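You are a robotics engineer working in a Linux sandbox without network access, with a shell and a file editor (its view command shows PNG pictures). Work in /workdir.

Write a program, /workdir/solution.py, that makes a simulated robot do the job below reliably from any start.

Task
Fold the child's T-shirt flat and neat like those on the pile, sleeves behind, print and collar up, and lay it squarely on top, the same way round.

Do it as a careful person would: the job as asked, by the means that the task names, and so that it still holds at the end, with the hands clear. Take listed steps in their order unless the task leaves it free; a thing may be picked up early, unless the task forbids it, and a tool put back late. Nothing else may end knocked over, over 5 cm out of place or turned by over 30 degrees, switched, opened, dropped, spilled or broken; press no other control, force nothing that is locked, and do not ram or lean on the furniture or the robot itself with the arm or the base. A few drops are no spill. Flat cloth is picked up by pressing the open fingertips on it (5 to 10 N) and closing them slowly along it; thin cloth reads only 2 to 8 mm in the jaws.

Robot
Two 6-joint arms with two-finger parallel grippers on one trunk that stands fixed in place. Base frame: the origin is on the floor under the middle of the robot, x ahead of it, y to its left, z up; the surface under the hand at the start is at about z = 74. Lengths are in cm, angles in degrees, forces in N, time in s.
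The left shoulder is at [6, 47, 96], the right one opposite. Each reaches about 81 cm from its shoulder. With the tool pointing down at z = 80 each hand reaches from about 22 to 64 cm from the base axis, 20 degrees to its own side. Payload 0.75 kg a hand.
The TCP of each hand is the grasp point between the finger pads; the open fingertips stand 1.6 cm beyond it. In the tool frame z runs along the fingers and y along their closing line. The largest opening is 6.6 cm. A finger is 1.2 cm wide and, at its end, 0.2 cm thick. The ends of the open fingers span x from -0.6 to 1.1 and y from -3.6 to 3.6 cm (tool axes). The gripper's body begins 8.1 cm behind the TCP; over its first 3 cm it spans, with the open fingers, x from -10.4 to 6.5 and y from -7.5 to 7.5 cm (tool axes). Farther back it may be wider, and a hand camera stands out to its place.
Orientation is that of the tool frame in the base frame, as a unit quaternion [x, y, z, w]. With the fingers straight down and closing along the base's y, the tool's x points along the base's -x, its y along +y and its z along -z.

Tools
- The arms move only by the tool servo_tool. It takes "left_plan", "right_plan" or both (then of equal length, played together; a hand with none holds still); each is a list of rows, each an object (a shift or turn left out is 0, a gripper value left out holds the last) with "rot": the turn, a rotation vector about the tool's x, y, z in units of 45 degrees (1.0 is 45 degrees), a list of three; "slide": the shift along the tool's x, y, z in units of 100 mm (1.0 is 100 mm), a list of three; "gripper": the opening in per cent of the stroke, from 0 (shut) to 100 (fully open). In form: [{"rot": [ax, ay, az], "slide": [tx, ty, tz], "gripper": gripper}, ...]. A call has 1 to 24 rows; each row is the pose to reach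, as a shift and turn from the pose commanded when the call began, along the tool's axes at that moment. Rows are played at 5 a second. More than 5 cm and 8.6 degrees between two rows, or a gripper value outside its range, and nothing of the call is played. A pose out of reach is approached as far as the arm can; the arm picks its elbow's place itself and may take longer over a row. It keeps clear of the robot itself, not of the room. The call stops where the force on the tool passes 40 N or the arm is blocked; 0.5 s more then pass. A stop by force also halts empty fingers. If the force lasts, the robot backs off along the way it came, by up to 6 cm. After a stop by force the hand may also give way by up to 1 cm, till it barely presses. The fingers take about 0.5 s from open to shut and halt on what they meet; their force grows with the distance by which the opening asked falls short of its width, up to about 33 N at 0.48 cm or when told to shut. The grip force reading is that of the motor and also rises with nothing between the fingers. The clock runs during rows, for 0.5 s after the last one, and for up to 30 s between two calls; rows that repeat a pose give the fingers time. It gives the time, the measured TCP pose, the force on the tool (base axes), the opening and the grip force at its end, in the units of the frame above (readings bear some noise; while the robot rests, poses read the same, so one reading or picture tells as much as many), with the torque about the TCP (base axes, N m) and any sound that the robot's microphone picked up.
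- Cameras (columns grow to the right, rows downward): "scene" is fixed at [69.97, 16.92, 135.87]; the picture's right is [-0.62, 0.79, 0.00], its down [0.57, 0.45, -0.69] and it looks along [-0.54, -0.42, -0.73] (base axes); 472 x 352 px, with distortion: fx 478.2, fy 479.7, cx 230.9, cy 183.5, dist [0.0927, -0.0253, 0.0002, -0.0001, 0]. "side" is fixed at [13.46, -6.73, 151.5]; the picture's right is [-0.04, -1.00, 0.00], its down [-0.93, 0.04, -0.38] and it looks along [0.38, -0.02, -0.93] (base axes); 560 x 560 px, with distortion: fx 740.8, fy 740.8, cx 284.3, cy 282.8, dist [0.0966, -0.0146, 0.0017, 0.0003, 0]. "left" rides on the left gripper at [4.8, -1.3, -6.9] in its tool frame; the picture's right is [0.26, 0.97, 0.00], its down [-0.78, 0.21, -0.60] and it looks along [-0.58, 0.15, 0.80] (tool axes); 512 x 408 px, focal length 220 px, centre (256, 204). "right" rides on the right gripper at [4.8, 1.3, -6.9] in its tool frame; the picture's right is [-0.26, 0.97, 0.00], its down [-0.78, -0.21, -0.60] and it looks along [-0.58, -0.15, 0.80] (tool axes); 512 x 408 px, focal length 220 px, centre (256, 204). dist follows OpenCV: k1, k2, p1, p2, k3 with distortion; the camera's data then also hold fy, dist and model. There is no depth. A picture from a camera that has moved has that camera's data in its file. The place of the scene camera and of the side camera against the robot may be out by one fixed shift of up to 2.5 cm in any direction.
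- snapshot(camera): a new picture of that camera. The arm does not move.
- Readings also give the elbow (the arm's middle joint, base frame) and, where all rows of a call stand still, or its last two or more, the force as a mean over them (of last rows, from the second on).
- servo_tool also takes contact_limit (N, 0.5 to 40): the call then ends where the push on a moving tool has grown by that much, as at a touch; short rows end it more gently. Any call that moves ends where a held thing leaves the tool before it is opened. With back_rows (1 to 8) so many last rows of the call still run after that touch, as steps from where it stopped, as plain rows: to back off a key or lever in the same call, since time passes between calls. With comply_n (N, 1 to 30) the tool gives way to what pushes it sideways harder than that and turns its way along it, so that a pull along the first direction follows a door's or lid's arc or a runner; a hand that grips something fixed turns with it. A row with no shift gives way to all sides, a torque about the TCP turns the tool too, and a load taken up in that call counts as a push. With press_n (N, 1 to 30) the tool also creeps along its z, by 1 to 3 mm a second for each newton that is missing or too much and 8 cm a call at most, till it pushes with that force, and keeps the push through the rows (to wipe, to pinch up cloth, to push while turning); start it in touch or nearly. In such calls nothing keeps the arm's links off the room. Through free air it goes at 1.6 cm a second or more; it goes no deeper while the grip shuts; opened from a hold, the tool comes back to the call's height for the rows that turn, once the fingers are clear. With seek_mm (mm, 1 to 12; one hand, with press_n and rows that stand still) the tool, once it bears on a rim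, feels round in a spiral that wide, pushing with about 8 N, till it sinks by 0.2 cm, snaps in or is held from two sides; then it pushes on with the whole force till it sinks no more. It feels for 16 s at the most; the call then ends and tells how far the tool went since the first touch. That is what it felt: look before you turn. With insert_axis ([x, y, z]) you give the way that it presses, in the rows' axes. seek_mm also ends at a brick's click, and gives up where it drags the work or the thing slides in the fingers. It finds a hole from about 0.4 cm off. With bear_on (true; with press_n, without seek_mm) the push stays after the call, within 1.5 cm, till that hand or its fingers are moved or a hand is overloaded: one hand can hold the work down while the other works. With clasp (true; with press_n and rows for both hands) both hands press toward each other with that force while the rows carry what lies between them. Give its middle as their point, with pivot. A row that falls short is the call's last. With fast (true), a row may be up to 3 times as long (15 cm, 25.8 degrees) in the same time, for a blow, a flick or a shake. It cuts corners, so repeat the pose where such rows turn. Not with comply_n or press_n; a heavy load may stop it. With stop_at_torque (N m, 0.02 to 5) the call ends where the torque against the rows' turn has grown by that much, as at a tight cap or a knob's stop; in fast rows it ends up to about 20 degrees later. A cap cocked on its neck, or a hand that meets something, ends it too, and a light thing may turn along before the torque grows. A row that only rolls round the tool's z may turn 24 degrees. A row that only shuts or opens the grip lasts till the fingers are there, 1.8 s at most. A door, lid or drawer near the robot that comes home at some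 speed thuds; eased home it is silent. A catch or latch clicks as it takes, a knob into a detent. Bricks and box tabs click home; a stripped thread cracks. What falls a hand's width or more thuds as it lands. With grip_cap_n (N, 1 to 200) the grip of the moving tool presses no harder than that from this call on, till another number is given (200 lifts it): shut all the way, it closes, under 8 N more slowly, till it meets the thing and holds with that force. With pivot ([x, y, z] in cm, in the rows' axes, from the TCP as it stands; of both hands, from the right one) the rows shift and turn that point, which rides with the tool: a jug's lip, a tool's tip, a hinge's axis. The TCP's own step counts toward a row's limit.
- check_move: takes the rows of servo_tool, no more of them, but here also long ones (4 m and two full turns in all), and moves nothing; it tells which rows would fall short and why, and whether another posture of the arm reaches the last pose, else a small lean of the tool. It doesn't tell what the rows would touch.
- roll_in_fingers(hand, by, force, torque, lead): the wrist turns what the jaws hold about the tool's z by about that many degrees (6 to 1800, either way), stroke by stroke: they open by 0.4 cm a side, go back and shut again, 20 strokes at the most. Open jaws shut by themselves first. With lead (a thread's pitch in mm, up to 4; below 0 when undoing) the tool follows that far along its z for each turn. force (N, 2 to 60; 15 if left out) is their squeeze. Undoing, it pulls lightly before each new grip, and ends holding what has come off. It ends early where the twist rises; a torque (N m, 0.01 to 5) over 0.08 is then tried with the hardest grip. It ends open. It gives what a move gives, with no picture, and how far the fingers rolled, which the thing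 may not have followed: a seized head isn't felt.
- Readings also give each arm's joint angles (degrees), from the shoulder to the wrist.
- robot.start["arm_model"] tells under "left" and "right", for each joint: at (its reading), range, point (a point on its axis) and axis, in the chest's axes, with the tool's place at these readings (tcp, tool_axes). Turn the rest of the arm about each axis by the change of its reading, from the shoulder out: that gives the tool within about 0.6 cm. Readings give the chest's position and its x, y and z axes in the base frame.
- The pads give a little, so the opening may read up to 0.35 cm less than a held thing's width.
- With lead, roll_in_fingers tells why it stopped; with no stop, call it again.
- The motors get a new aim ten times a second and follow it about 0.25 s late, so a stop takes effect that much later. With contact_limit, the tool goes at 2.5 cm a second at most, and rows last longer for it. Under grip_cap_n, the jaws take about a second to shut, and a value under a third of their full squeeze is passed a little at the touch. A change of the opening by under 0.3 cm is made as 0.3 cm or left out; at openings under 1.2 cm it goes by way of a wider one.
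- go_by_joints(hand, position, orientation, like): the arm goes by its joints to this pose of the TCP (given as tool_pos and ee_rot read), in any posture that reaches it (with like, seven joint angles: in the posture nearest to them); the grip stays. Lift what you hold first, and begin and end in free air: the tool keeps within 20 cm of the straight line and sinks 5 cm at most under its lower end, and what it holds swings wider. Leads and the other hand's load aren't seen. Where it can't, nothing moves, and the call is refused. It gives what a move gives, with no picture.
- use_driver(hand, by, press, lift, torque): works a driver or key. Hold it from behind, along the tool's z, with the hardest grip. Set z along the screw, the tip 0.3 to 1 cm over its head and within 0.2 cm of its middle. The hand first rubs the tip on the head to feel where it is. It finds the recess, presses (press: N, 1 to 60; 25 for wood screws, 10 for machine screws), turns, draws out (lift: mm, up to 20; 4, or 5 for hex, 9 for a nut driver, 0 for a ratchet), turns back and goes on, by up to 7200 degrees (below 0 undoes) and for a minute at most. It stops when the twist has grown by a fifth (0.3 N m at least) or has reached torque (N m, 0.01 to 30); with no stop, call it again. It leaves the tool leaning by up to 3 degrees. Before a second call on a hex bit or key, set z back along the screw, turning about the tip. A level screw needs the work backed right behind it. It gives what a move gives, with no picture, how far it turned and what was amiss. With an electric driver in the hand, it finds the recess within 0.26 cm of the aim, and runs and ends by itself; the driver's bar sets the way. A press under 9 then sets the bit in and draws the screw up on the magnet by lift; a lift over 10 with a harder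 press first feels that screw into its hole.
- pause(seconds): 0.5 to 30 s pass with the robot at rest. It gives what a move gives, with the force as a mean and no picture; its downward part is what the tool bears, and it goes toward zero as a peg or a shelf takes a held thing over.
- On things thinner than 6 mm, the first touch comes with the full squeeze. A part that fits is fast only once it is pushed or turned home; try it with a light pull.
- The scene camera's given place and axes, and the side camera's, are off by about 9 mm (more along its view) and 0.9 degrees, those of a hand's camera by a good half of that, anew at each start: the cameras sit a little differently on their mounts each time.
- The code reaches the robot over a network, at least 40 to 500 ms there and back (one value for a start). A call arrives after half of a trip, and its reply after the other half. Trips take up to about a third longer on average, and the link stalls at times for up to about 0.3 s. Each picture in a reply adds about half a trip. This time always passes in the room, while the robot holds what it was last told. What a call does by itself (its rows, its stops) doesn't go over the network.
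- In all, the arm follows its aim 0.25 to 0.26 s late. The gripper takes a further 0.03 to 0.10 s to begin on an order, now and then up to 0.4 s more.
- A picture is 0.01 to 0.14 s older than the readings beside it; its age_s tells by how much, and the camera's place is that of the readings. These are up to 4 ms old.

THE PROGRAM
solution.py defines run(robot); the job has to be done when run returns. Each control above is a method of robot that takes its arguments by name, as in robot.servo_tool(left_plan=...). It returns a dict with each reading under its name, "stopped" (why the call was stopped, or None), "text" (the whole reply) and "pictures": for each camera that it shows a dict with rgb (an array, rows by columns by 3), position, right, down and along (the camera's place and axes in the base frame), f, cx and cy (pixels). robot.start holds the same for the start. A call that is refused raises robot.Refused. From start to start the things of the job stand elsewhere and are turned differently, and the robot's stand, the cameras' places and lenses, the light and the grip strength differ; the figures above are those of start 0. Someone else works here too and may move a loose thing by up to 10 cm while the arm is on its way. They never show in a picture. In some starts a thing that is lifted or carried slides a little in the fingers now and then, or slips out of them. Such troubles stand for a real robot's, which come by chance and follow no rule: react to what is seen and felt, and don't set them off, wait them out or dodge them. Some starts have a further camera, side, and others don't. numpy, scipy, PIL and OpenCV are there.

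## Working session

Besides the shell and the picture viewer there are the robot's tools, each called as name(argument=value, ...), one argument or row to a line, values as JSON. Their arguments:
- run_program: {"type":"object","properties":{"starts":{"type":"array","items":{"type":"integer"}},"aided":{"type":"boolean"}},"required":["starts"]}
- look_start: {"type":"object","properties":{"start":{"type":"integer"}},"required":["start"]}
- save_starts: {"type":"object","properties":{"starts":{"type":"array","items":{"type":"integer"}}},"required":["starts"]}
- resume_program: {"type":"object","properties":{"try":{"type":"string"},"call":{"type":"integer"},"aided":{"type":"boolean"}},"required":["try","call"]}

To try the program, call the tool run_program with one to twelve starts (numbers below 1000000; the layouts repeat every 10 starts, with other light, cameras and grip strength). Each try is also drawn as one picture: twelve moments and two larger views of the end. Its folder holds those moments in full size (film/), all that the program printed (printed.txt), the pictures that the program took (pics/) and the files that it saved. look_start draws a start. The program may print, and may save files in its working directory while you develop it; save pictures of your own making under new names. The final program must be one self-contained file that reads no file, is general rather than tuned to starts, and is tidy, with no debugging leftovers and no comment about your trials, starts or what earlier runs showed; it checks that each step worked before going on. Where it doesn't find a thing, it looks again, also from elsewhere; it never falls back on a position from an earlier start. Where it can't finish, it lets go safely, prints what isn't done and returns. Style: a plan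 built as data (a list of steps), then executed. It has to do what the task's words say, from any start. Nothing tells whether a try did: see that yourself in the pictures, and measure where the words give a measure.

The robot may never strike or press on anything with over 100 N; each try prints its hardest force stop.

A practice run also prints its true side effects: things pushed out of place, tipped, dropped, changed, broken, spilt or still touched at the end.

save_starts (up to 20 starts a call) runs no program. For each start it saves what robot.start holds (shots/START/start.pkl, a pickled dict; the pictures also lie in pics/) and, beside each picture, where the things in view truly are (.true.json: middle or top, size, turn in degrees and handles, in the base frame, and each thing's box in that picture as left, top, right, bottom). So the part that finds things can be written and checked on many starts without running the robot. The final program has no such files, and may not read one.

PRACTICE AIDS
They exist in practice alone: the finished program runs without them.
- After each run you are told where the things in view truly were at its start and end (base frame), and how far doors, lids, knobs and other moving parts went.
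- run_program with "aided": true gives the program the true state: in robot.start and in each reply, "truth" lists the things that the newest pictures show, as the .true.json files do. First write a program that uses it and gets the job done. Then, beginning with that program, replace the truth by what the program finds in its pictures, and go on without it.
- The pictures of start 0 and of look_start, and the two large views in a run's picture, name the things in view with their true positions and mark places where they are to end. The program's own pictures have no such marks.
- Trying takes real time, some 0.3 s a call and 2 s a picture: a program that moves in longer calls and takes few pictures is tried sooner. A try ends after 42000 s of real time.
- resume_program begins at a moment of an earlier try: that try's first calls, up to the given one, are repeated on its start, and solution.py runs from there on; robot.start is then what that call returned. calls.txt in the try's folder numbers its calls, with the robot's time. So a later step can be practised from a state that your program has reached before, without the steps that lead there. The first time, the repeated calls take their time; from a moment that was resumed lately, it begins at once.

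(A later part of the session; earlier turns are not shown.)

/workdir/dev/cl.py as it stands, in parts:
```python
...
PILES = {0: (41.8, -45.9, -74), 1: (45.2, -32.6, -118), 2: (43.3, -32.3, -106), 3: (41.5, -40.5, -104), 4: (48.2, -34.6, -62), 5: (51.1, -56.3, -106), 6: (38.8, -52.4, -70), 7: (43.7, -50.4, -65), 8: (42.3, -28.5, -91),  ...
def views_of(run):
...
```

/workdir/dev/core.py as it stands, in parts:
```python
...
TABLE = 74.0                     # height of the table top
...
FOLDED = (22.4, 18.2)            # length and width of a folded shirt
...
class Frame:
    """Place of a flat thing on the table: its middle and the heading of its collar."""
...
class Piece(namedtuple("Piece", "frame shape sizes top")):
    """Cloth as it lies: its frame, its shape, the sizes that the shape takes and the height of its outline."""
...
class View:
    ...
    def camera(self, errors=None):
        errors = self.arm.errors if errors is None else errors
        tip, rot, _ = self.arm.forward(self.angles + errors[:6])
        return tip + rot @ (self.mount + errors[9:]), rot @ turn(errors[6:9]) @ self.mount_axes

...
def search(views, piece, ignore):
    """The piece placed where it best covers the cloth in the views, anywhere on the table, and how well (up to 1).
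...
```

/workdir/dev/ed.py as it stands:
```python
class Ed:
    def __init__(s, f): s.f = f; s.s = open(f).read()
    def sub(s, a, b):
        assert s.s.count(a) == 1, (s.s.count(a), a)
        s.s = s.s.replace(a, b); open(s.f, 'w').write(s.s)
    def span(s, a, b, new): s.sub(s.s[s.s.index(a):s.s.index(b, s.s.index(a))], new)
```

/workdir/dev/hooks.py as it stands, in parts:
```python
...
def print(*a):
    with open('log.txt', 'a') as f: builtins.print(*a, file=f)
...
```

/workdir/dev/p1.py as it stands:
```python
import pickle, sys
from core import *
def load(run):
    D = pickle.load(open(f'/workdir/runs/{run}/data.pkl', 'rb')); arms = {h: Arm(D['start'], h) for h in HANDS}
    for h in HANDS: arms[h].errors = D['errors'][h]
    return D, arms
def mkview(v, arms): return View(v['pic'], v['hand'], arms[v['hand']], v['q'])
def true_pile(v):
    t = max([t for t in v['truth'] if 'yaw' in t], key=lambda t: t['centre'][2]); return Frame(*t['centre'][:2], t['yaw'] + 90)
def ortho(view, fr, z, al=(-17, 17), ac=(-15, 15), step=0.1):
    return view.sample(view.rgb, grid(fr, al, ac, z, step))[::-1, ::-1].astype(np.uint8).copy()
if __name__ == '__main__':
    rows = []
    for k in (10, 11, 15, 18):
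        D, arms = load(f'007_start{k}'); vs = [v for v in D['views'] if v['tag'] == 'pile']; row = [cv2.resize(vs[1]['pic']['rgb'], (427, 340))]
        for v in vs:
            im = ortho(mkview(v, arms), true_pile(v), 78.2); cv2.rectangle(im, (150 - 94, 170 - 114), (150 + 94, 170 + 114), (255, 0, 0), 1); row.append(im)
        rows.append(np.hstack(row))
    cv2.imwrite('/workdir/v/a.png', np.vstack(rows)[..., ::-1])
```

run_program(
  starts=[500,501,502,503,504,505,506,507,508,509,516,519],
)

```text
start 500: the program ran to its end; ended at 219 s after 125 calls; force stops 0; side effects: none; picture: runs/026_start500/film.png
truly, at the start (base frame, cm): teal class t-shirt middle [42.6, -0.9, 74.2], its own corners (two of the hem, then the upper outer ends) [[20.0, -18.2, 74.2], [19.0, 15.1, 74.2], [53.3, 24.7, 74.3], [54.8, -25.7, 74.3]], the middle of its top edge [62.9, -0.3, 74.2], 100% lying open; folded class t-shirt middle [41.9, -45.9, 77.1], turned -74.0 degrees; folded class t-shirt middle [42.8, -44.7, 75.0], turned -77.0 degrees
truly, at the end (base frame, cm): teal class t-shirt middle [40.7, -47.3, 79.3], its own corners (two of the hem, then the upper outer ends) [[47.6, -39.3, 79.0], [49.1, -49.5, 79.3], [42.8, -42.1, 79.5], [46.2, -50.1, 79.2]], the middle of its top edge [51.7, -44.3, 78.3], 30% lying open; folded class t-shirt middle [41.8, -46.0, 77.1], turned -74.0 degrees; folded class t-shirt middle [42.8, -44.7, 75.0], turned -77.0 degrees
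The shirt lies folded on the pile.

start 501: the program ran to its end; ended at 234 s after 149 calls; force stops 0; side effects: none; picture: runs/026_start501/film.png
truly, at the start (base frame, cm): teal class t-shirt middle [42.3, 14.7, 74.2], its own corners (two of the hem, then the upper outer ends) [[19.4, -2.3, 74.2], [18.9, 31.0, 74.2], [53.3, 40.1, 74.2], [54.2, -10.3, 74.3]], the middle of its top edge [62.6, 15.0, 74.2], 100% lying open; folded class t-shirt middle [45.2, -32.6, 77.1], turned -118.0 degrees; folded class t-shirt middle [46.1, -32.3, 75.0], turned -121.0 degrees
truly, at the end (base frame, cm): teal class t-shirt middle [44.6, -32.3, 79.3], its own corners (two of the hem, then the upper outer ends) [[54.4, -32.9, 79.1], [50.2, -40.5, 79.1], [46.9, -30.8, 79.1], [46.1, -37.6, 78.9]], the middle of its top edge [54.1, -38.4, 78.3], 31% lying open; folded class t-shirt middle [45.2, -32.6, 77.1], turned -118.0 degrees; folded class t-shirt middle [46.1, -32.3, 75.0], turned -121.0 degrees
The shirt lies folded on the pile.

start 502: the program ran to its end; ended at 200 s after 125 calls; force stops 0; side effects: none; picture: runs/026_start502/film.png
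truly, at the start (base frame, cm): teal class t-shirt middle [48.4, 10.6, 74.2], its own corners (two of the hem, then the upper outer ends) [[26.3, -7.4, 74.2], [24.3, 25.8, 74.2], [58.4, 36.4, 74.3], [61.3, -14.0, 74.3]], the middle of its top edge [68.7, 11.7, 74.2], 100% lying open; folded class t-shirt middle [43.3, -32.3, 77.1], turned -106.0 degrees; folded class t-shirt middle [44.3, -32.2, 75.0], turned -109.0 degrees
truly, at the end (base frame, cm): teal class t-shirt middle [41.7, -31.8, 79.3], its own corners (two of the hem, then the upper outer ends) [[51.4, -31.3, 79.2], [48.1, -38.5, 79.0], [46.0, -28.0, 79.8], [44.0, -38.0, 79.2]], the middle of its top edge [52.4, -35.2, 78.3], 28% lying open; folded class t-shirt middle [43.3, -32.3, 77.1], turned -107.0 degrees; folded class t-shirt middle [44.3, -32.2, 75.0], turned -109.0 degrees
The shirt lies folded on the pile.

start 503: the program ran to its end; ended at 214 s after 125 calls; force stops 0; side effects: none; picture: runs/026_start503/film.png
truly, at the start (base frame, cm): teal class t-shirt middle [45.1, 9.2, 74.2], its own corners (two of the hem, then the upper outer ends) [[24.0, -10.0, 74.2], [20.2, 23.1, 74.2], [53.7, 35.5, 74.3], [59.3, -14.6, 74.3]], the middle of its top edge [65.3, 11.4, 74.2], 100% lying open; folded class t-shirt middle [41.5, -40.5, 77.1], turned -104.0 degrees
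truly, at the end (base frame, cm): teal class t-shirt middle [40.4, -40.9, 79.3], its own corners (two of the hem, then the upper outer ends) [[50.5, -39.4, 79.2], [46.9, -48.7, 78.7], [44.2, -38.9, 79.6], [43.5, -45.8, 79.1]], the middle of its top edge [50.8, -43.8, 78.3], 30% lying open
The shirt lies folded on the pile.

start 504: the program ran to its end; ended at 202 s after 125 calls; force stops 0; side effects: none; picture: runs/026_start504/film.png
truly, at the start (base frame, cm): teal class t-shirt middle [47.2, 14.1, 74.2], its own corners (two of the hem, then the upper outer ends) [[27.6, -6.6, 74.2], [21.3, 26.1, 74.2], [53.7, 41.1, 74.3], [63.2, -8.5, 74.3]], the middle of its top edge [67.1, 18.0, 74.2], 100% lying open; folded class t-shirt middle [48.2, -34.6, 77.1], turned -62.0 degrees; folded class t-shirt middle [48.8, -34.2, 75.0], turned -65.0 degrees
truly, at the end (base frame, cm): teal class t-shirt middle [47.2, -34.9, 79.3], its own corners (two of the hem, then the upper outer ends) [[53.5, -27.5, 79.2], [56.5, -34.5, 78.8], [48.4, -29.6, 79.5], [52.7, -35.3, 78.9]], the middle of its top edge [56.3, -29.0, 78.3], 28% lying open; folded class t-shirt middle [48.2, -34.7, 77.1], turned -62.0 degrees; folded class t-shirt middle [48.8, -34.2, 75.0], turned -65.0 degrees
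The shirt lies folded on the pile.

start 505: the program ran to its end; ended at 230 s after 134 calls; force stops 0; side effects: none; picture: runs/026_start505/film.png
truly, at the start (base frame, cm): teal class t-shirt middle [43.8, -12.1, 74.2], its own corners (two of the hem, then the upper outer ends) [[22.1, -30.6, 74.2], [19.4, 2.5, 74.2], [53.2, 13.9, 74.3], [57.3, -36.4, 74.3]], the middle of its top edge [64.0, -10.5, 74.2], 100% lying open; folded class t-shirt middle [51.1, -56.3, 77.1], turned -106.0 degrees
truly, at the end (base frame, cm): teal class t-shirt middle [49.6, -56.0, 79.3], its own corners (two of the hem, then the upper outer ends) [[60.5, -53.2, 79.2], [56.4, -62.2, 79.4], [53.7, -53.5, 79.4], [53.6, -57.6, 78.6]], the middle of its top edge [59.6, -60.5, 78.3], 30% lying open; folded class t-shirt middle [51.0, -56.3, 77.1], turned -106.0 degrees; folded class t-shirt middle [52.1, -56.2, 75.0], turned -108.0 degrees
The shirt lies folded on the pile.

start 506: the program ran to its end; ended at 242 s after 137 calls; force stops 0; side effects: none; picture: runs/026_start506/film.png
truly, at the start (base frame, cm): teal class t-shirt middle [46.0, -8.2, 74.2], its own corners (two of the hem, then the upper outer ends) [[23.5, -25.7, 74.2], [22.3, 7.6, 74.2], [56.6, 17.5, 74.3], [58.4, -33.0, 74.3]], the middle of its top edge [66.3, -7.4, 74.2], 100% lying open; folded class t-shirt middle [38.8, -52.4, 77.1], turned -70.0 degrees; folded class t-shirt middle [39.6, -51.4, 75.0], turned -73.0 degrees
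truly, at the end (base frame, cm): teal class t-shirt middle [37.1, -53.4, 79.3], its own corners (two of the hem, then the upper outer ends) [[44.4, -45.1, 79.0], [47.6, -55.5, 79.0], [37.8, -48.6, 79.5], [42.8, -51.0, 78.7]], the middle of its top edge [48.0, -51.0, 78.3], 29% lying open; folded class t-shirt middle [38.7, -52.4, 77.1], turned -70.0 degrees; folded class t-shirt middle [39.6, -51.4, 75.0], turned -73.0 degrees
The shirt lies folded on the pile.

start 507: the program ran to its end; ended at 230 s after 125 calls; force stops 0; side effects: none; picture: runs/026_start507/film.png
truly, at the start (base frame, cm): teal class t-shirt middle [42.8, -4.3, 74.2], its own corners (two of the hem, then the upper outer ends) [[20.8, -22.5, 74.2], [18.6, 10.7, 74.2], [52.6, 21.6, 74.3], [56.0, -28.8, 74.3]], the middle of its top edge [63.0, -3.0, 74.2], 100% lying open; folded class t-shirt middle [43.7, -50.3, 77.1], turned -65.0 degrees; folded class t-shirt middle [44.4, -49.7, 75.0], turned -68.0 degrees
truly, at the end (base frame, cm): teal class t-shirt middle [43.2, -51.5, 79.4], its own corners (two of the hem, then the upper outer ends) [[49.8, -44.2, 79.2], [52.8, -51.6, 78.8], [43.6, -46.3, 79.5], [49.4, -55.3, 79.6]], the middle of its top edge [53.0, -46.7, 78.3], 29% lying open; folded class t-shirt middle [43.7, -50.4, 77.1], turned -65.0 degrees; folded class t-shirt middle [44.4, -49.7, 75.0], turned -68.0 degrees
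The shirt lies folded on the pile.

start 508: the program ran to its end; ended at 206 s after 117 calls; force stops 0; side effects: none; picture: runs/026_start508/film.png
truly, at the start (base frame, cm): teal class t-shirt middle [48.7, 9.5, 74.2], its own corners (two of the hem, then the upper outer ends) [[22.2, -1.1, 74.2], [30.2, 31.2, 74.2], [65.9, 31.2, 74.3], [53.8, -17.8, 74.3]], the middle of its top edge [68.4, 4.6, 74.2], 100% lying open; folded class t-shirt middle [42.3, -28.4, 77.1], turned -91.0 degrees; folded class t-shirt middle [43.3, -28.3, 75.0], turned -94.0 degrees
truly, at the end (base frame, cm): teal class t-shirt middle [40.4, -28.7, 79.5], its own corners (two of the hem, then the upper outer ends) [[49.2, -26.4, 79.7], [48.9, -31.5, 79.0], [43.0, -24.0, 80.0], [43.3, -33.9, 79.1]], the middle of its top edge [51.6, -29.7, 78.3], 27% lying open; folded class t-shirt middle [42.3, -28.5, 77.1], turned -91.0 degrees; folded class t-shirt middle [43.3, -28.3, 75.0], turned -94.0 degrees
The shirt lies folded on the pile.

start 509: the program ran to its end; ended at 199 s after 125 calls; force stops 0; side effects: none; picture: runs/026_start509/film.png
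truly, at the start (base frame, cm): teal class t-shirt middle [43.3, 3.6, 74.2], its own corners (two of the hem, then the upper outer ends) [[20.5, -13.4, 74.2], [19.9, 19.9, 74.2], [54.4, 29.0, 74.3], [55.2, -21.4, 74.3]], the middle of its top edge [63.6, 4.0, 74.2], 100% lying open; folded class t-shirt middle [39.6, -35.3, 77.1], turned -72.0 degrees; folded class t-shirt middle [40.5, -34.2, 75.0], turned -75.0 degrees
truly, at the end (base frame, cm): teal class t-shirt middle [38.7, -35.2, 79.3], its own corners (two of the hem, then the upper outer ends) [[46.4, -29.0, 79.2], [47.7, -36.4, 79.1], [40.9, -30.2, 79.6], [43.9, -32.0, 78.6]], the middle of its top edge [49.7, -33.0, 78.3], 29% lying open; folded class t-shirt middle [39.6, -35.3, 77.1], turned -72.0 degrees; folded class t-shirt middle [40.5, -34.2, 75.0], turned -75.0 degrees
The shirt lies folded on the pile.

start 516: the program ran to its end; ended at 246 s after 125 calls; force stops 0; side effects: none; picture: runs/026_start516/film.png
truly, at the start (base frame, cm): teal class t-shirt middle [46.0, -8.2, 74.2], its own corners (two of the hem, then the upper outer ends) [[23.5, -25.7, 74.2], [22.3, 7.6, 74.2], [56.6, 17.5, 74.3], [58.4, -33.0, 74.3]], the middle of its top edge [66.3, -7.4, 74.2], 100% lying open; folded class t-shirt middle [38.8, -52.4, 77.1], turned -70.0 degrees; folded class t-shirt middle [39.6, -51.4, 75.0], turned -73.0 degrees
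truly, at the end (base frame, cm): teal class t-shirt middle [37.4, -52.9, 79.2], its own corners (two of the hem, then the upper outer ends) [[44.3, -46.2, 79.2], [46.8, -53.8, 79.1], [38.6, -48.2, 79.7], [43.3, -56.3, 79.1]], the middle of its top edge [47.6, -48.1, 78.3], 29% lying open; folded class t-shirt middle [38.7, -52.4, 77.1], turned -70.0 degrees; folded class t-shirt middle [39.6, -51.4, 75.0], turned -73.0 degrees
The shirt lies folded on the pile.

start 519: the program ran to its end; ended at 208 s after 134 calls; force stops 0; side effects: none; picture: runs/026_start519/film.png
truly, at the start (base frame, cm): teal class t-shirt middle [43.3, 3.6, 74.2], its own corners (two of the hem, then the upper outer ends) [[20.5, -13.4, 74.2], [19.9, 19.9, 74.2], [54.4, 29.0, 74.3], [55.2, -21.4, 74.3]], the middle of its top edge [63.6, 4.0, 74.2], 100% lying open; folded class t-shirt middle [39.6, -35.3, 77.1], turned -72.0 degrees; folded class t-shirt middle [40.5, -34.2, 75.0], turned -75.0 degrees
truly, at the end (base frame, cm): teal class t-shirt middle [38.1, -35.9, 79.2], its own corners (two of the hem, then the upper outer ends) [[45.7, -29.2, 79.2], [47.9, -37.8, 78.9], [41.2, -31.7, 80.0], [42.8, -32.6, 78.6]], the middle of its top edge [49.0, -33.9, 78.3], 30% lying open; folded class t-shirt middle [39.6, -35.4, 77.1], turned -72.0 degrees; folded class t-shirt middle [40.5, -34.2, 75.0], turned -75.0 degrees
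The shirt lies folded on the pile.
```

save_starts(
  starts=[500,501,502,503,504,505,506,507,508,509,516,519],
)

```text
shots/500: start.pkl, pics/000_scene.true.json, pics/000_right.true.json, pics/000_left.true.json, pics/000_side.true.json
shots/501: start.pkl, pics/000_scene.true.json, pics/000_right.true.json, pics/000_left.true.json, pics/000_side.true.json
shots/502: start.pkl, pics/000_scene.true.json, pics/000_right.true.json, pics/000_left.true.json, pics/000_side.true.json
shots/503: start.pkl, pics/000_scene.true.json, pics/000_right.true.json, pics/000_left.true.json, pics/000_side.true.json
shots/504: start.pkl, pics/000_scene.true.json, pics/000_right.true.json, pics/000_left.true.json, pics/000_side.true.json
shots/505: start.pkl, pics/000_scene.true.json, pics/000_right.true.json, pics/000_left.true.json, pics/000_side.true.json
shots/506: start.pkl, pics/000_scene.true.json, pics/000_right.true.json, pics/000_left.true.json, pics/000_side.true.json
shots/507: start.pkl, pics/000_scene.true.json, pics/000_right.true.json, pics/000_left.true.json, pics/000_side.true.json
shots/508: start.pkl, pics/000_scene.true.json, pics/000_right.true.json, pics/000_left.true.json, pics/000_side.true.json
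shots/509: start.pkl, pics/000_scene.true.json, pics/000_right.true.json, pics/000_left.true.json, pics/000_side.true.json
shots/516: start.pkl, pics/000_scene.true.json, pics/000_right.true.json, pics/000_left.true.json, pics/000_side.true.json
shots/519: start.pkl, pics/000_scene.true.json, pics/000_right.true.json, pics/000_left.true.json, pics/000_side.true.json
```

```bash
cd /workdir/dev; python3 cl.py /tmp/a.png $(ls ../runs | grep ^026_) 2>&1 | tail -14
```

```text
start500 cal 0.96 middle [ 0.2 -0.7] turn 2.2 size [ 22.6  18.7] outline along [-11.4  10.8] across [-10.4   9.7]
start501 cal 0.96 middle [ 0.4 -0.1] turn 0.1 size [ 22.5  20.0] outline along [-11.2  11.2] across [-10.4  10.3]
start502 cal 0.96 middle [-0.6 -0.2] turn 0.3 size [ 22.5  18.4] outline along [-12.3  10.1] across [-9.6  9.3]
start503 cal 0.99 middle [-0.1 -0.6] turn -0.9 size [ 22.6  19.8] outline along [-11.7  10.6] across [-11.0   9.7]
start504 cal 0.97 middle [-0.3  0.2] turn 4.2 size [ 22.4  18.6] outline along [-12.2  10.7] across [-9.2 10.4]
start505 cal 0.95 middle [-0.5 -0.2] turn -1.3 size [ 22.5  19.9] outline along [-12.0  10.1] across [-10.6  10.7]
start506 cal 0.94 middle [-0.7 -0.2] turn 0.4 size [ 22.7  19.2] outline along [-12.3  10.2] across [-9.9 10.5]
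start507 cal 0.98 middle [ 0.5 -0.2] turn 5.1 size [ 22.0  19.0] outline along [-11.2  11.1] across [-9.6 10.3]
start508 cal 0.9 middle [-0.5 -0.2] turn -1.9 size [ 22.2  18.3] outline along [-12.0  10.1] across [-9.6  9.6]
start509 cal 0.95 middle [ 0.3  0.4] turn -1.5 size [ 22.6  19.3] outline along [-11.3  10.7] across [-9.8 10.7]
start516 cal 0.87 middle [-0.0  0.1] turn 2.5 size [ 22.6  18.5] outline along [-11.6  10.7] across [-9.5 10.0]
start519 cal 0.99 middle [-0.7 -0.2] turn -2.4 size [ 22.3  19.9] outline along [-12.3   9.8] across [-10.8  10.2]
```

View /tmp/a.png

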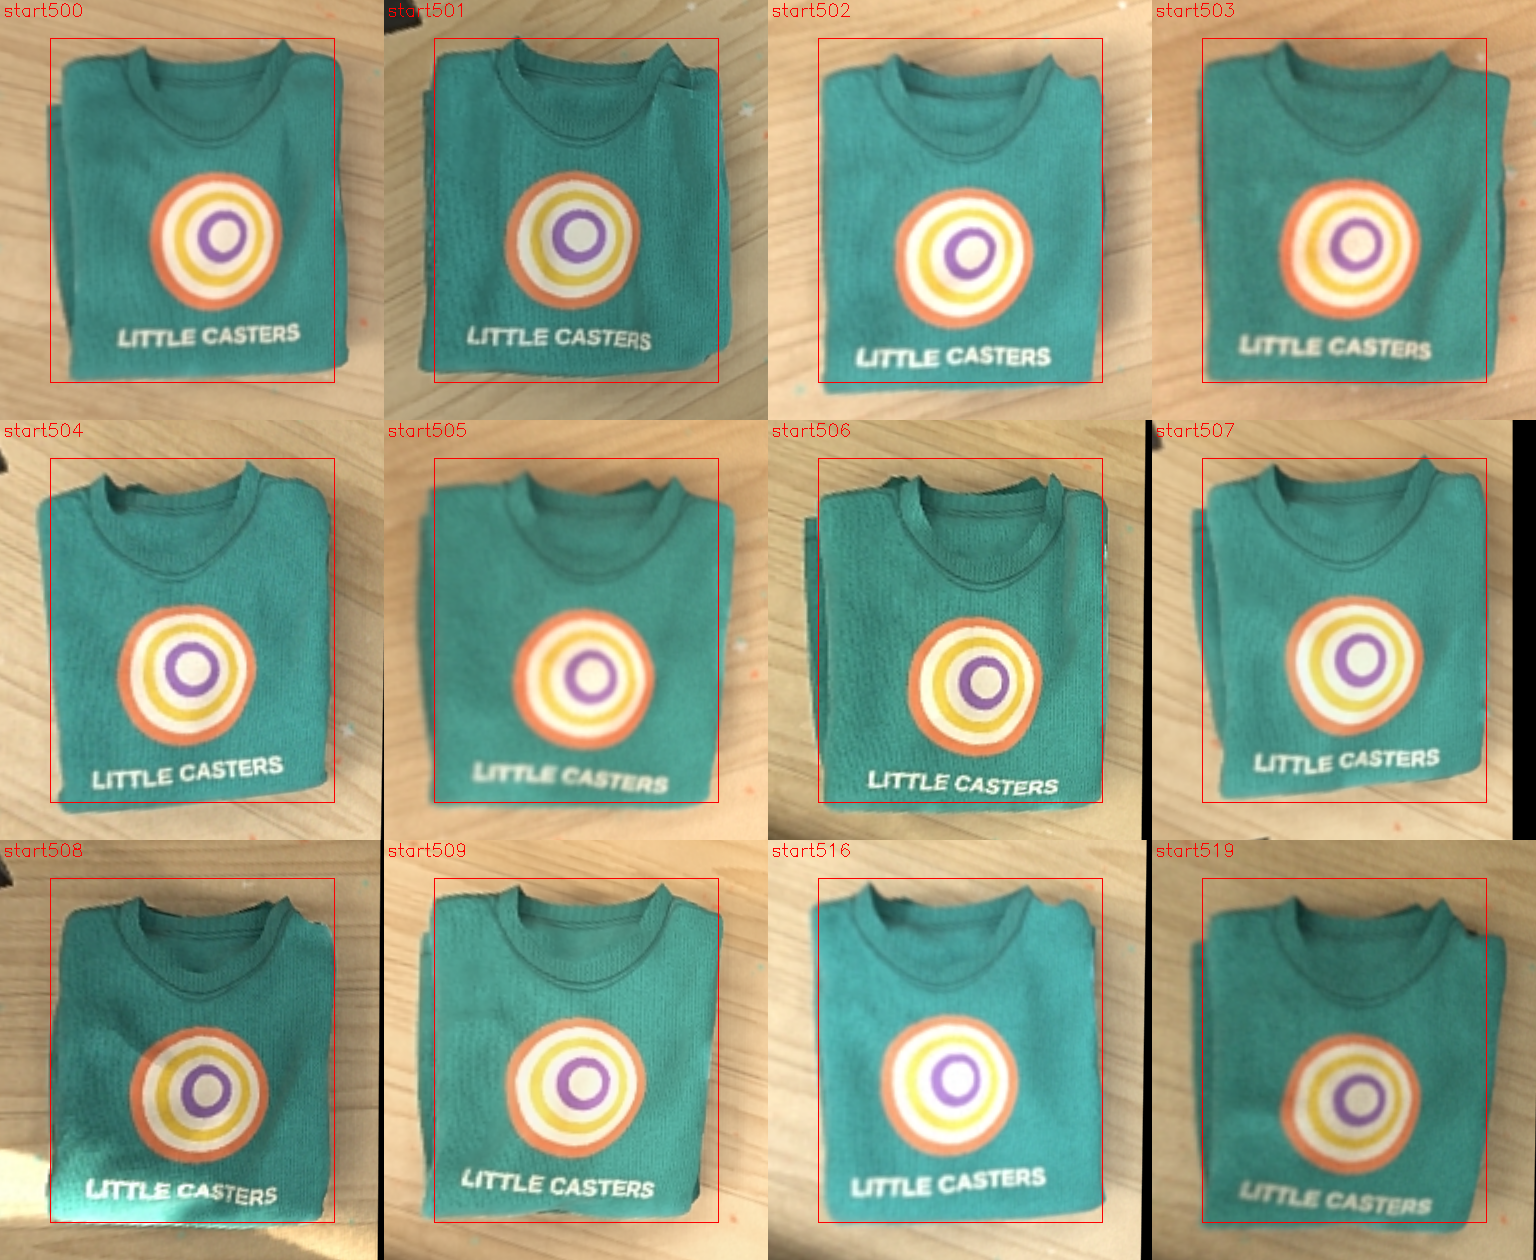

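```bash
cd /workdir/runs; ls 026_start508 026_start508/film; python3 -c "
from PIL import Image
import glob
for f in sorted(glob.glob('026_start508/film/*'))[-3:]+['026_start508/film.png']: print(f, Image.open(f).size)"; ls ../dev/*.py | xargs -n1 basename | tr '\n' ' '
```

```text
026_start508:
calls.txt
film
film.png
pics
printed.txt
solution.py

026_start508/film:
00_0s.png
01_13s.png
02_43s.png
03_59s.png
04_76s.png
05_87s.png
06_106s.png
07_119s.png
08_141s.png
09_160s.png
10_190s.png
11_206s.png
026_start508/film/09_160s.png (640, 400)
026_start508/film/10_190s.png (640, 400)
026_start508/film/11_206s.png (640, 400)
026_start508/film.png (1280, 1000)
buck.py buck2.py c1.py c2.py c3.py c4.py cal1.py cal2.py cal3.py cam.py cl.py clean_015.py clean_019.py clean_020.py clean_025.py core.py core10.py core13.py core8.py core_014.py core_019.py core_020.py e1.py e2.py e3.py e4.py e5.py e6.py e7.py e8.py ed.py ev.py fake.py fake2.py hooks.py ids.py job.py job10.py job12.py job13.py job9.py job_014.py job_019.py job_020.py kin.py laid.py lib0.py lib1.py look.py m.py p1.py p2.py p3.py pl.py pm.py pv.py q1.py q2.py q3.py q4.py q5.py q6.py q7.py q8.py raw.py rs.py rw.py s1.py s2.py s3.py s4.py sq.py stiff.py t1.py t2.py t3.py tail.py tail10.py v10.py v11.py v12.py v13.py v14.py v15.py v9.py zoom.py 
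```

View /workdir/runs/026_start508/film.png

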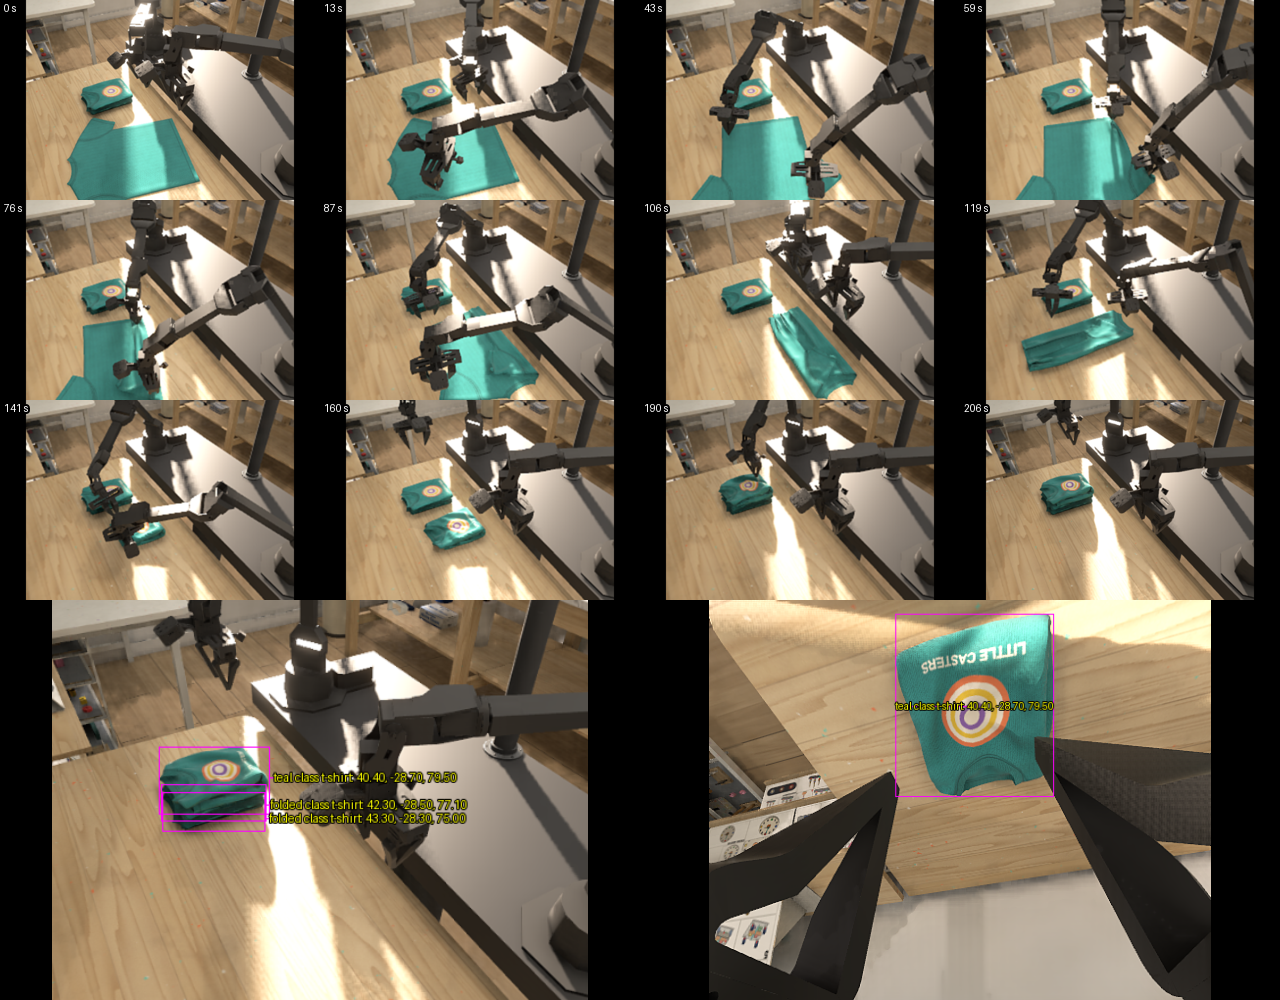

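```bash
cd /workdir/dev; cat > ob.py <<'E'
"""usage: ob.py out runs -> zoom on the pile in the last film frame"""
import sys, glob, cv2, numpy as np
from scipy import ndimage
ims = []
for run in sys.argv[2:]:
    im = cv2.imread(sorted(glob.glob(f'/workdir/runs/{run}/film/*'))[-1]); b, g, r = im.astype(float).transpose(2, 0, 1)
    m = ndimage.binary_opening(((g - r) / (g + r + 20) > 0.15) & (g > 30) & (g > 0.9 * b), np.ones((3, 3))); l, n = ndimage.label(m)
    k = 1 + np.argmax(ndimage.sum(m, l, range(1, n + 1))); ys, xs = np.where(l == k); cx, cy = (xs.min() + xs.max()) // 2, (ys.min() + ys.max()) // 2; s = max(np.ptp(xs) * 0.62, 50)
    c = cv2.getRectSubPix(im, (int(2 * s), int(1.5 * s)), (float(cx), float(cy))); c = cv2.resize(c, (400, 300), interpolation=cv2.INTER_CUBIC); cv2.putText(c, run[4:], (3, 16), 0, 0.6, (0, 0, 255), 1); ims.append(c)
ims += [np.zeros_like(ims[0])] * (-len(ims) % 4)
cv2.imwrite(sys.argv[1], np.vstack([np.hstack(ims[i:i + 4]) for i in range(0, len(ims), 4)]))
E
python3 ob.py /tmp/a.png $(ls ../runs | grep ^026_)
```

```text
Traceback (most recent call last):
  File "/workdir/dev/ob.py", line 8, in <module>
    k = 1 + np.argmax(ndimage.sum(m, l, range(1, n + 1))); ys, xs = np.where(l == k); cx, cy = (xs.min() + xs.max()) // 2, (ys.min() + ys.max()) // 2; s = max(np.ptp(xs) * 0.62, 50)
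            ~~~~~~~~~^^^^^^^^^^^^^^^^^^^^^^^^^^^^^^^^^^^^
ValueError: attempt to get argmax of an empty sequence
```

View /tmp/a.png

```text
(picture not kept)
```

```bash
cd /workdir/dev; python3 - <<'E'
from ed import Ed
e = Ed('ob.py')
e.sub("    k = 1 +", "    if n == 0: ims.append(cv2.resize(im, (400, 300))); continue\n    k = 1 +")
E
python3 ob.py /tmp/a.png $(ls ../runs | grep ^026_)
```

```text
(no output)
```

View /tmp/a.png

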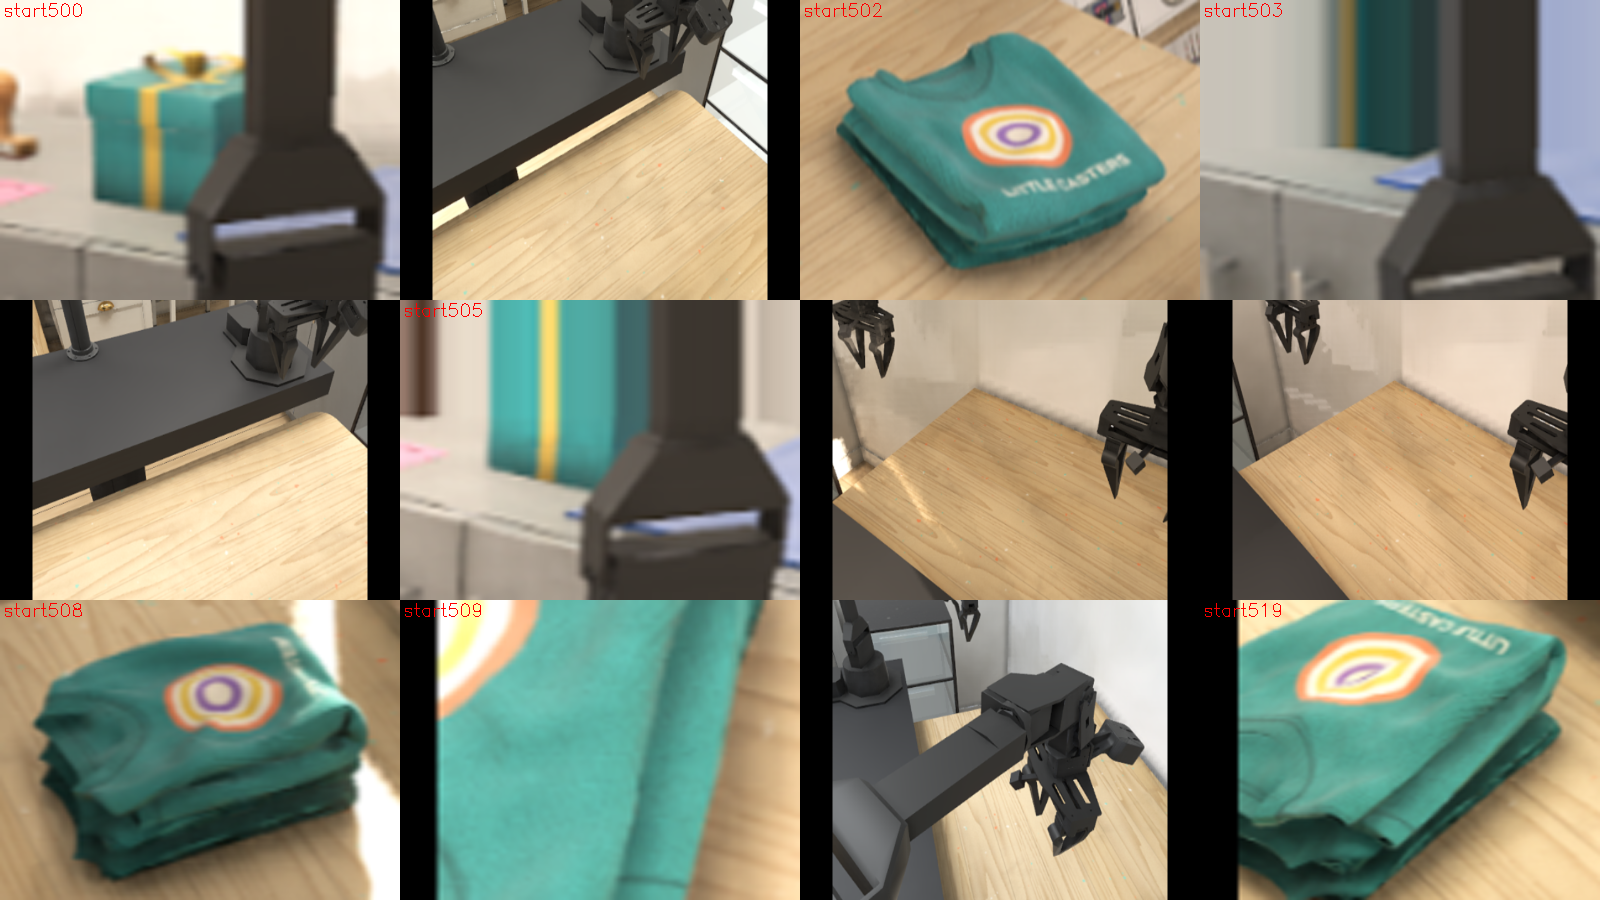

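```bash
cd /workdir/dev; cat > st.py <<'E'
"""usage: st.py out runs... -> strip after both side folds (turned), half fold, of clean runs"""
from cl import *
rows = []
for run in sys.argv[2:]:
    vs, fr, _ = views_of(run); x, y, yaw = PILES[int(run[-1])]; pl = Frame(x, y, yaw + 90); row = []
    k = max(i for i, v in enumerate(vs) if v.hand == 'left')
    idx = [i for i in range(12, k) if vs[i].hand == 'left' and vs[i].camera()[0][2] > 103]
    print(run, [(i, vs[i].camera()[0].round()) for i in idx][-5:], k)
    def cut(V, f, z, a=14): return ortho(V, f, z, (-a, a), (-14, 14), 0.125)[:int(16 * a), :224].copy()
    cov = Piece(pl, printed_shape, (), 76).covers
    for i in idx:
        s, sc = search(vs[i:i + 2], Piece(None, strip_shape, (10, 11, 10.4), TABLE + .5), cov)
        if sc > 0.7:
            for V in vs[i:i + 2]: row.append(cut(V, s.frame, 74.6, 25))
    h, _ = search(vs[k:k + 2], Piece(Frame(40, 0, 0), printed_shape, FOLDED, TABLE + 1.2), cov)
    row = ([np.zeros((400, 224, 3), np.uint8)] * 4 + row)[-4:] + [cut(vs[k], h.frame, 75.4, 25), cut(vs[k + 1], h.frame, 75.4, 25), cut(vs[-1], pl, 79.4, 25)]
    cv2.putText(row[0], run[4:], (3, 16), 0, 0.6, (255, 0, 0), 1); rows.append(np.hstack(row))
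cv2.imwrite(sys.argv[1], np.vstack(rows)[..., ::-1])
E
python3 st.py /tmp/a.png 026_start508 024_start418 024_start406 026_start502 >/dev/null
```

```text
(no output)
```

View /tmp/a.png

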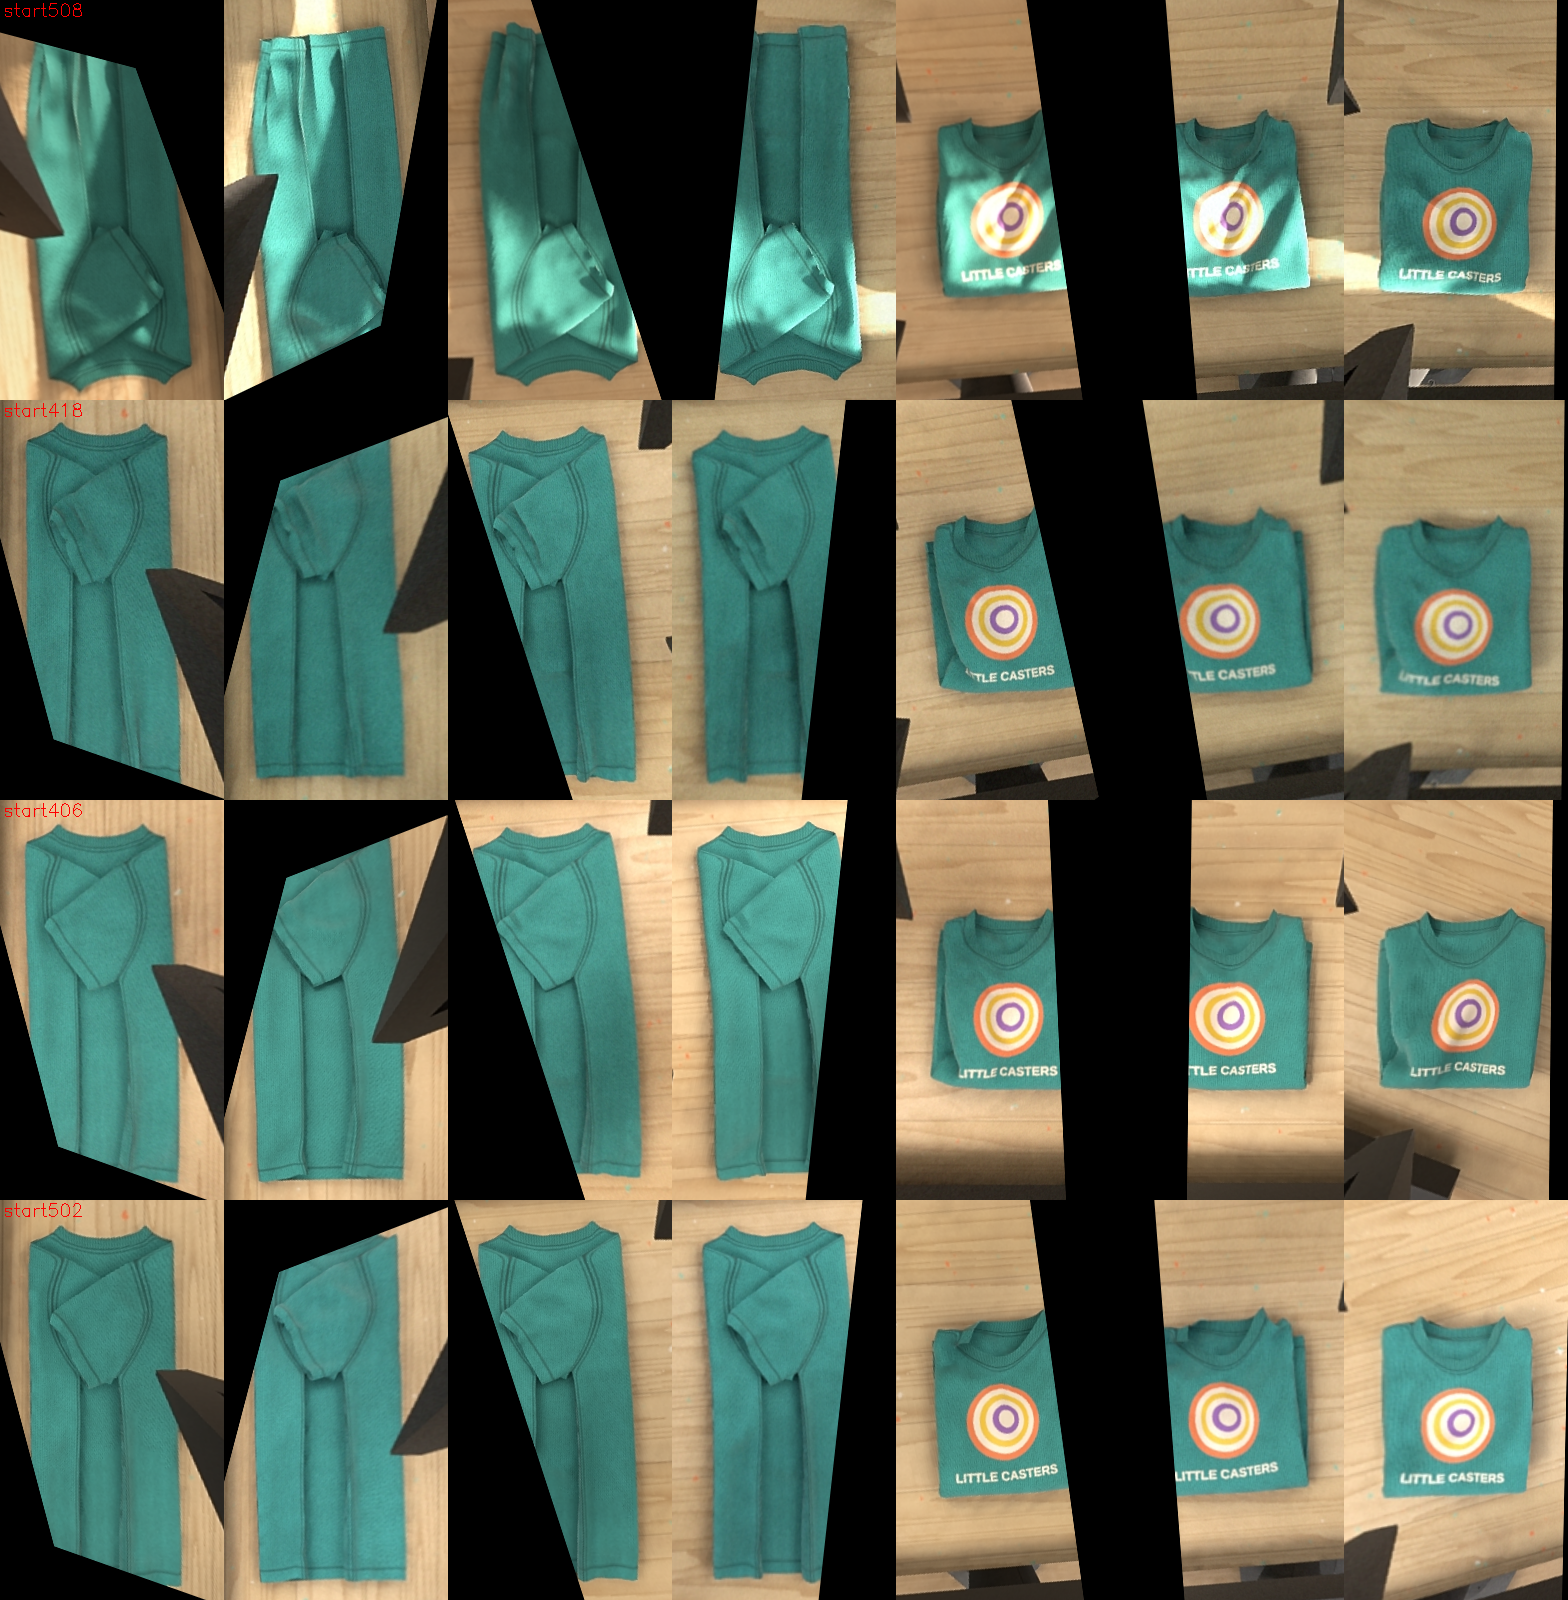

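```bash
cd /workdir/runs; sed -n 45,80p 026_start508/calls.txt | cut -c1-260; ls 026_start508/pics | grep png | tr '\n' ' '
```

```text
45 79.2 s servo_tool
46 80.8 s servo_tool
47 82.5 s servo_tool
48 82.8 s snapshot
49 83.4 s snapshot
50 87.3 s servo_tool
51 87.6 s snapshot
52 88.0 s snapshot
53 89.4 s servo_tool
54 90.6 s servo_tool
55 94.0 s servo_tool
56 98.0 s servo_tool
57 99.2 s servo_tool
58 101.8 s servo_tool
59 105.6 s servo_tool
60 105.9 s snapshot
61 106.3 s snapshot
62 108.4 s servo_tool
63 108.7 s snapshot
64 109.1 s snapshot
65 110.5 s servo_tool
66 111.7 s servo_tool
67 117.0 s servo_tool
68 118.5 s servo_tool
69 123.8 s servo_tool
70 124.0 s snapshot
71 124.5 s snapshot
72 127.0 s servo_tool
73 127.3 s snapshot
74 127.7 s snapshot
75 129.1 s servo_tool
76 130.3 s servo_tool
77 133.8 s servo_tool
78 136.8 s servo_tool
79 137.1 s snapshot
80 137.5 s snapshot
000_left.png 000_right.png 000_scene.png 000_side.png 001_left.png 002_right.png 004_left.png 005_right.png 008_left.png 009_right.png 012_left.png 013_right.png 015_left.png 016_right.png 019_left.png 020_right.png 023_left.png 024_right.png 031_left.png 032_right.png 035_left.png 036_right.png 047_left.png 048_right.png 050_left.png 051_right.png 059_left.png 060_right.png 063_left.png 064_right.png 075_left.png 076_right.png 078_left.png 079_right.png 087_left.png 088_right.png 091_left.png 092_right.png 098_left.png 099_right.png 105_left.png 106_right.png 110_right.png 114_right.png 116_right.png 127_right.png 129_right.png 136_right.png 137_right.png 140_right.png 141_right.png 
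```

```bash
cd /workdir/dev; cat > s5.py <<'E'
from cl import *
run = sys.argv[2]; vs, fr, _ = views_of(run); a, b = int(sys.argv[3]), int(sys.argv[4])
ims = [V.rgb.copy() for V in vs[a:b]]
for i, im in enumerate(ims): cv2.putText(im, f'{a + i} {vs[a + i].hand}', (3, 20), 0, 0.7, (255, 0, 0), 2)
ims += [np.zeros_like(ims[0])] * (-len(ims) % 3)
cv2.imwrite(sys.argv[1], np.vstack([np.hstack(ims[i:i + 3]) for i in range(0, len(ims), 3)])[..., ::-1])
E
python3 s5.py /tmp/a.png 026_start508 16 28
```

```text
(no output)
```

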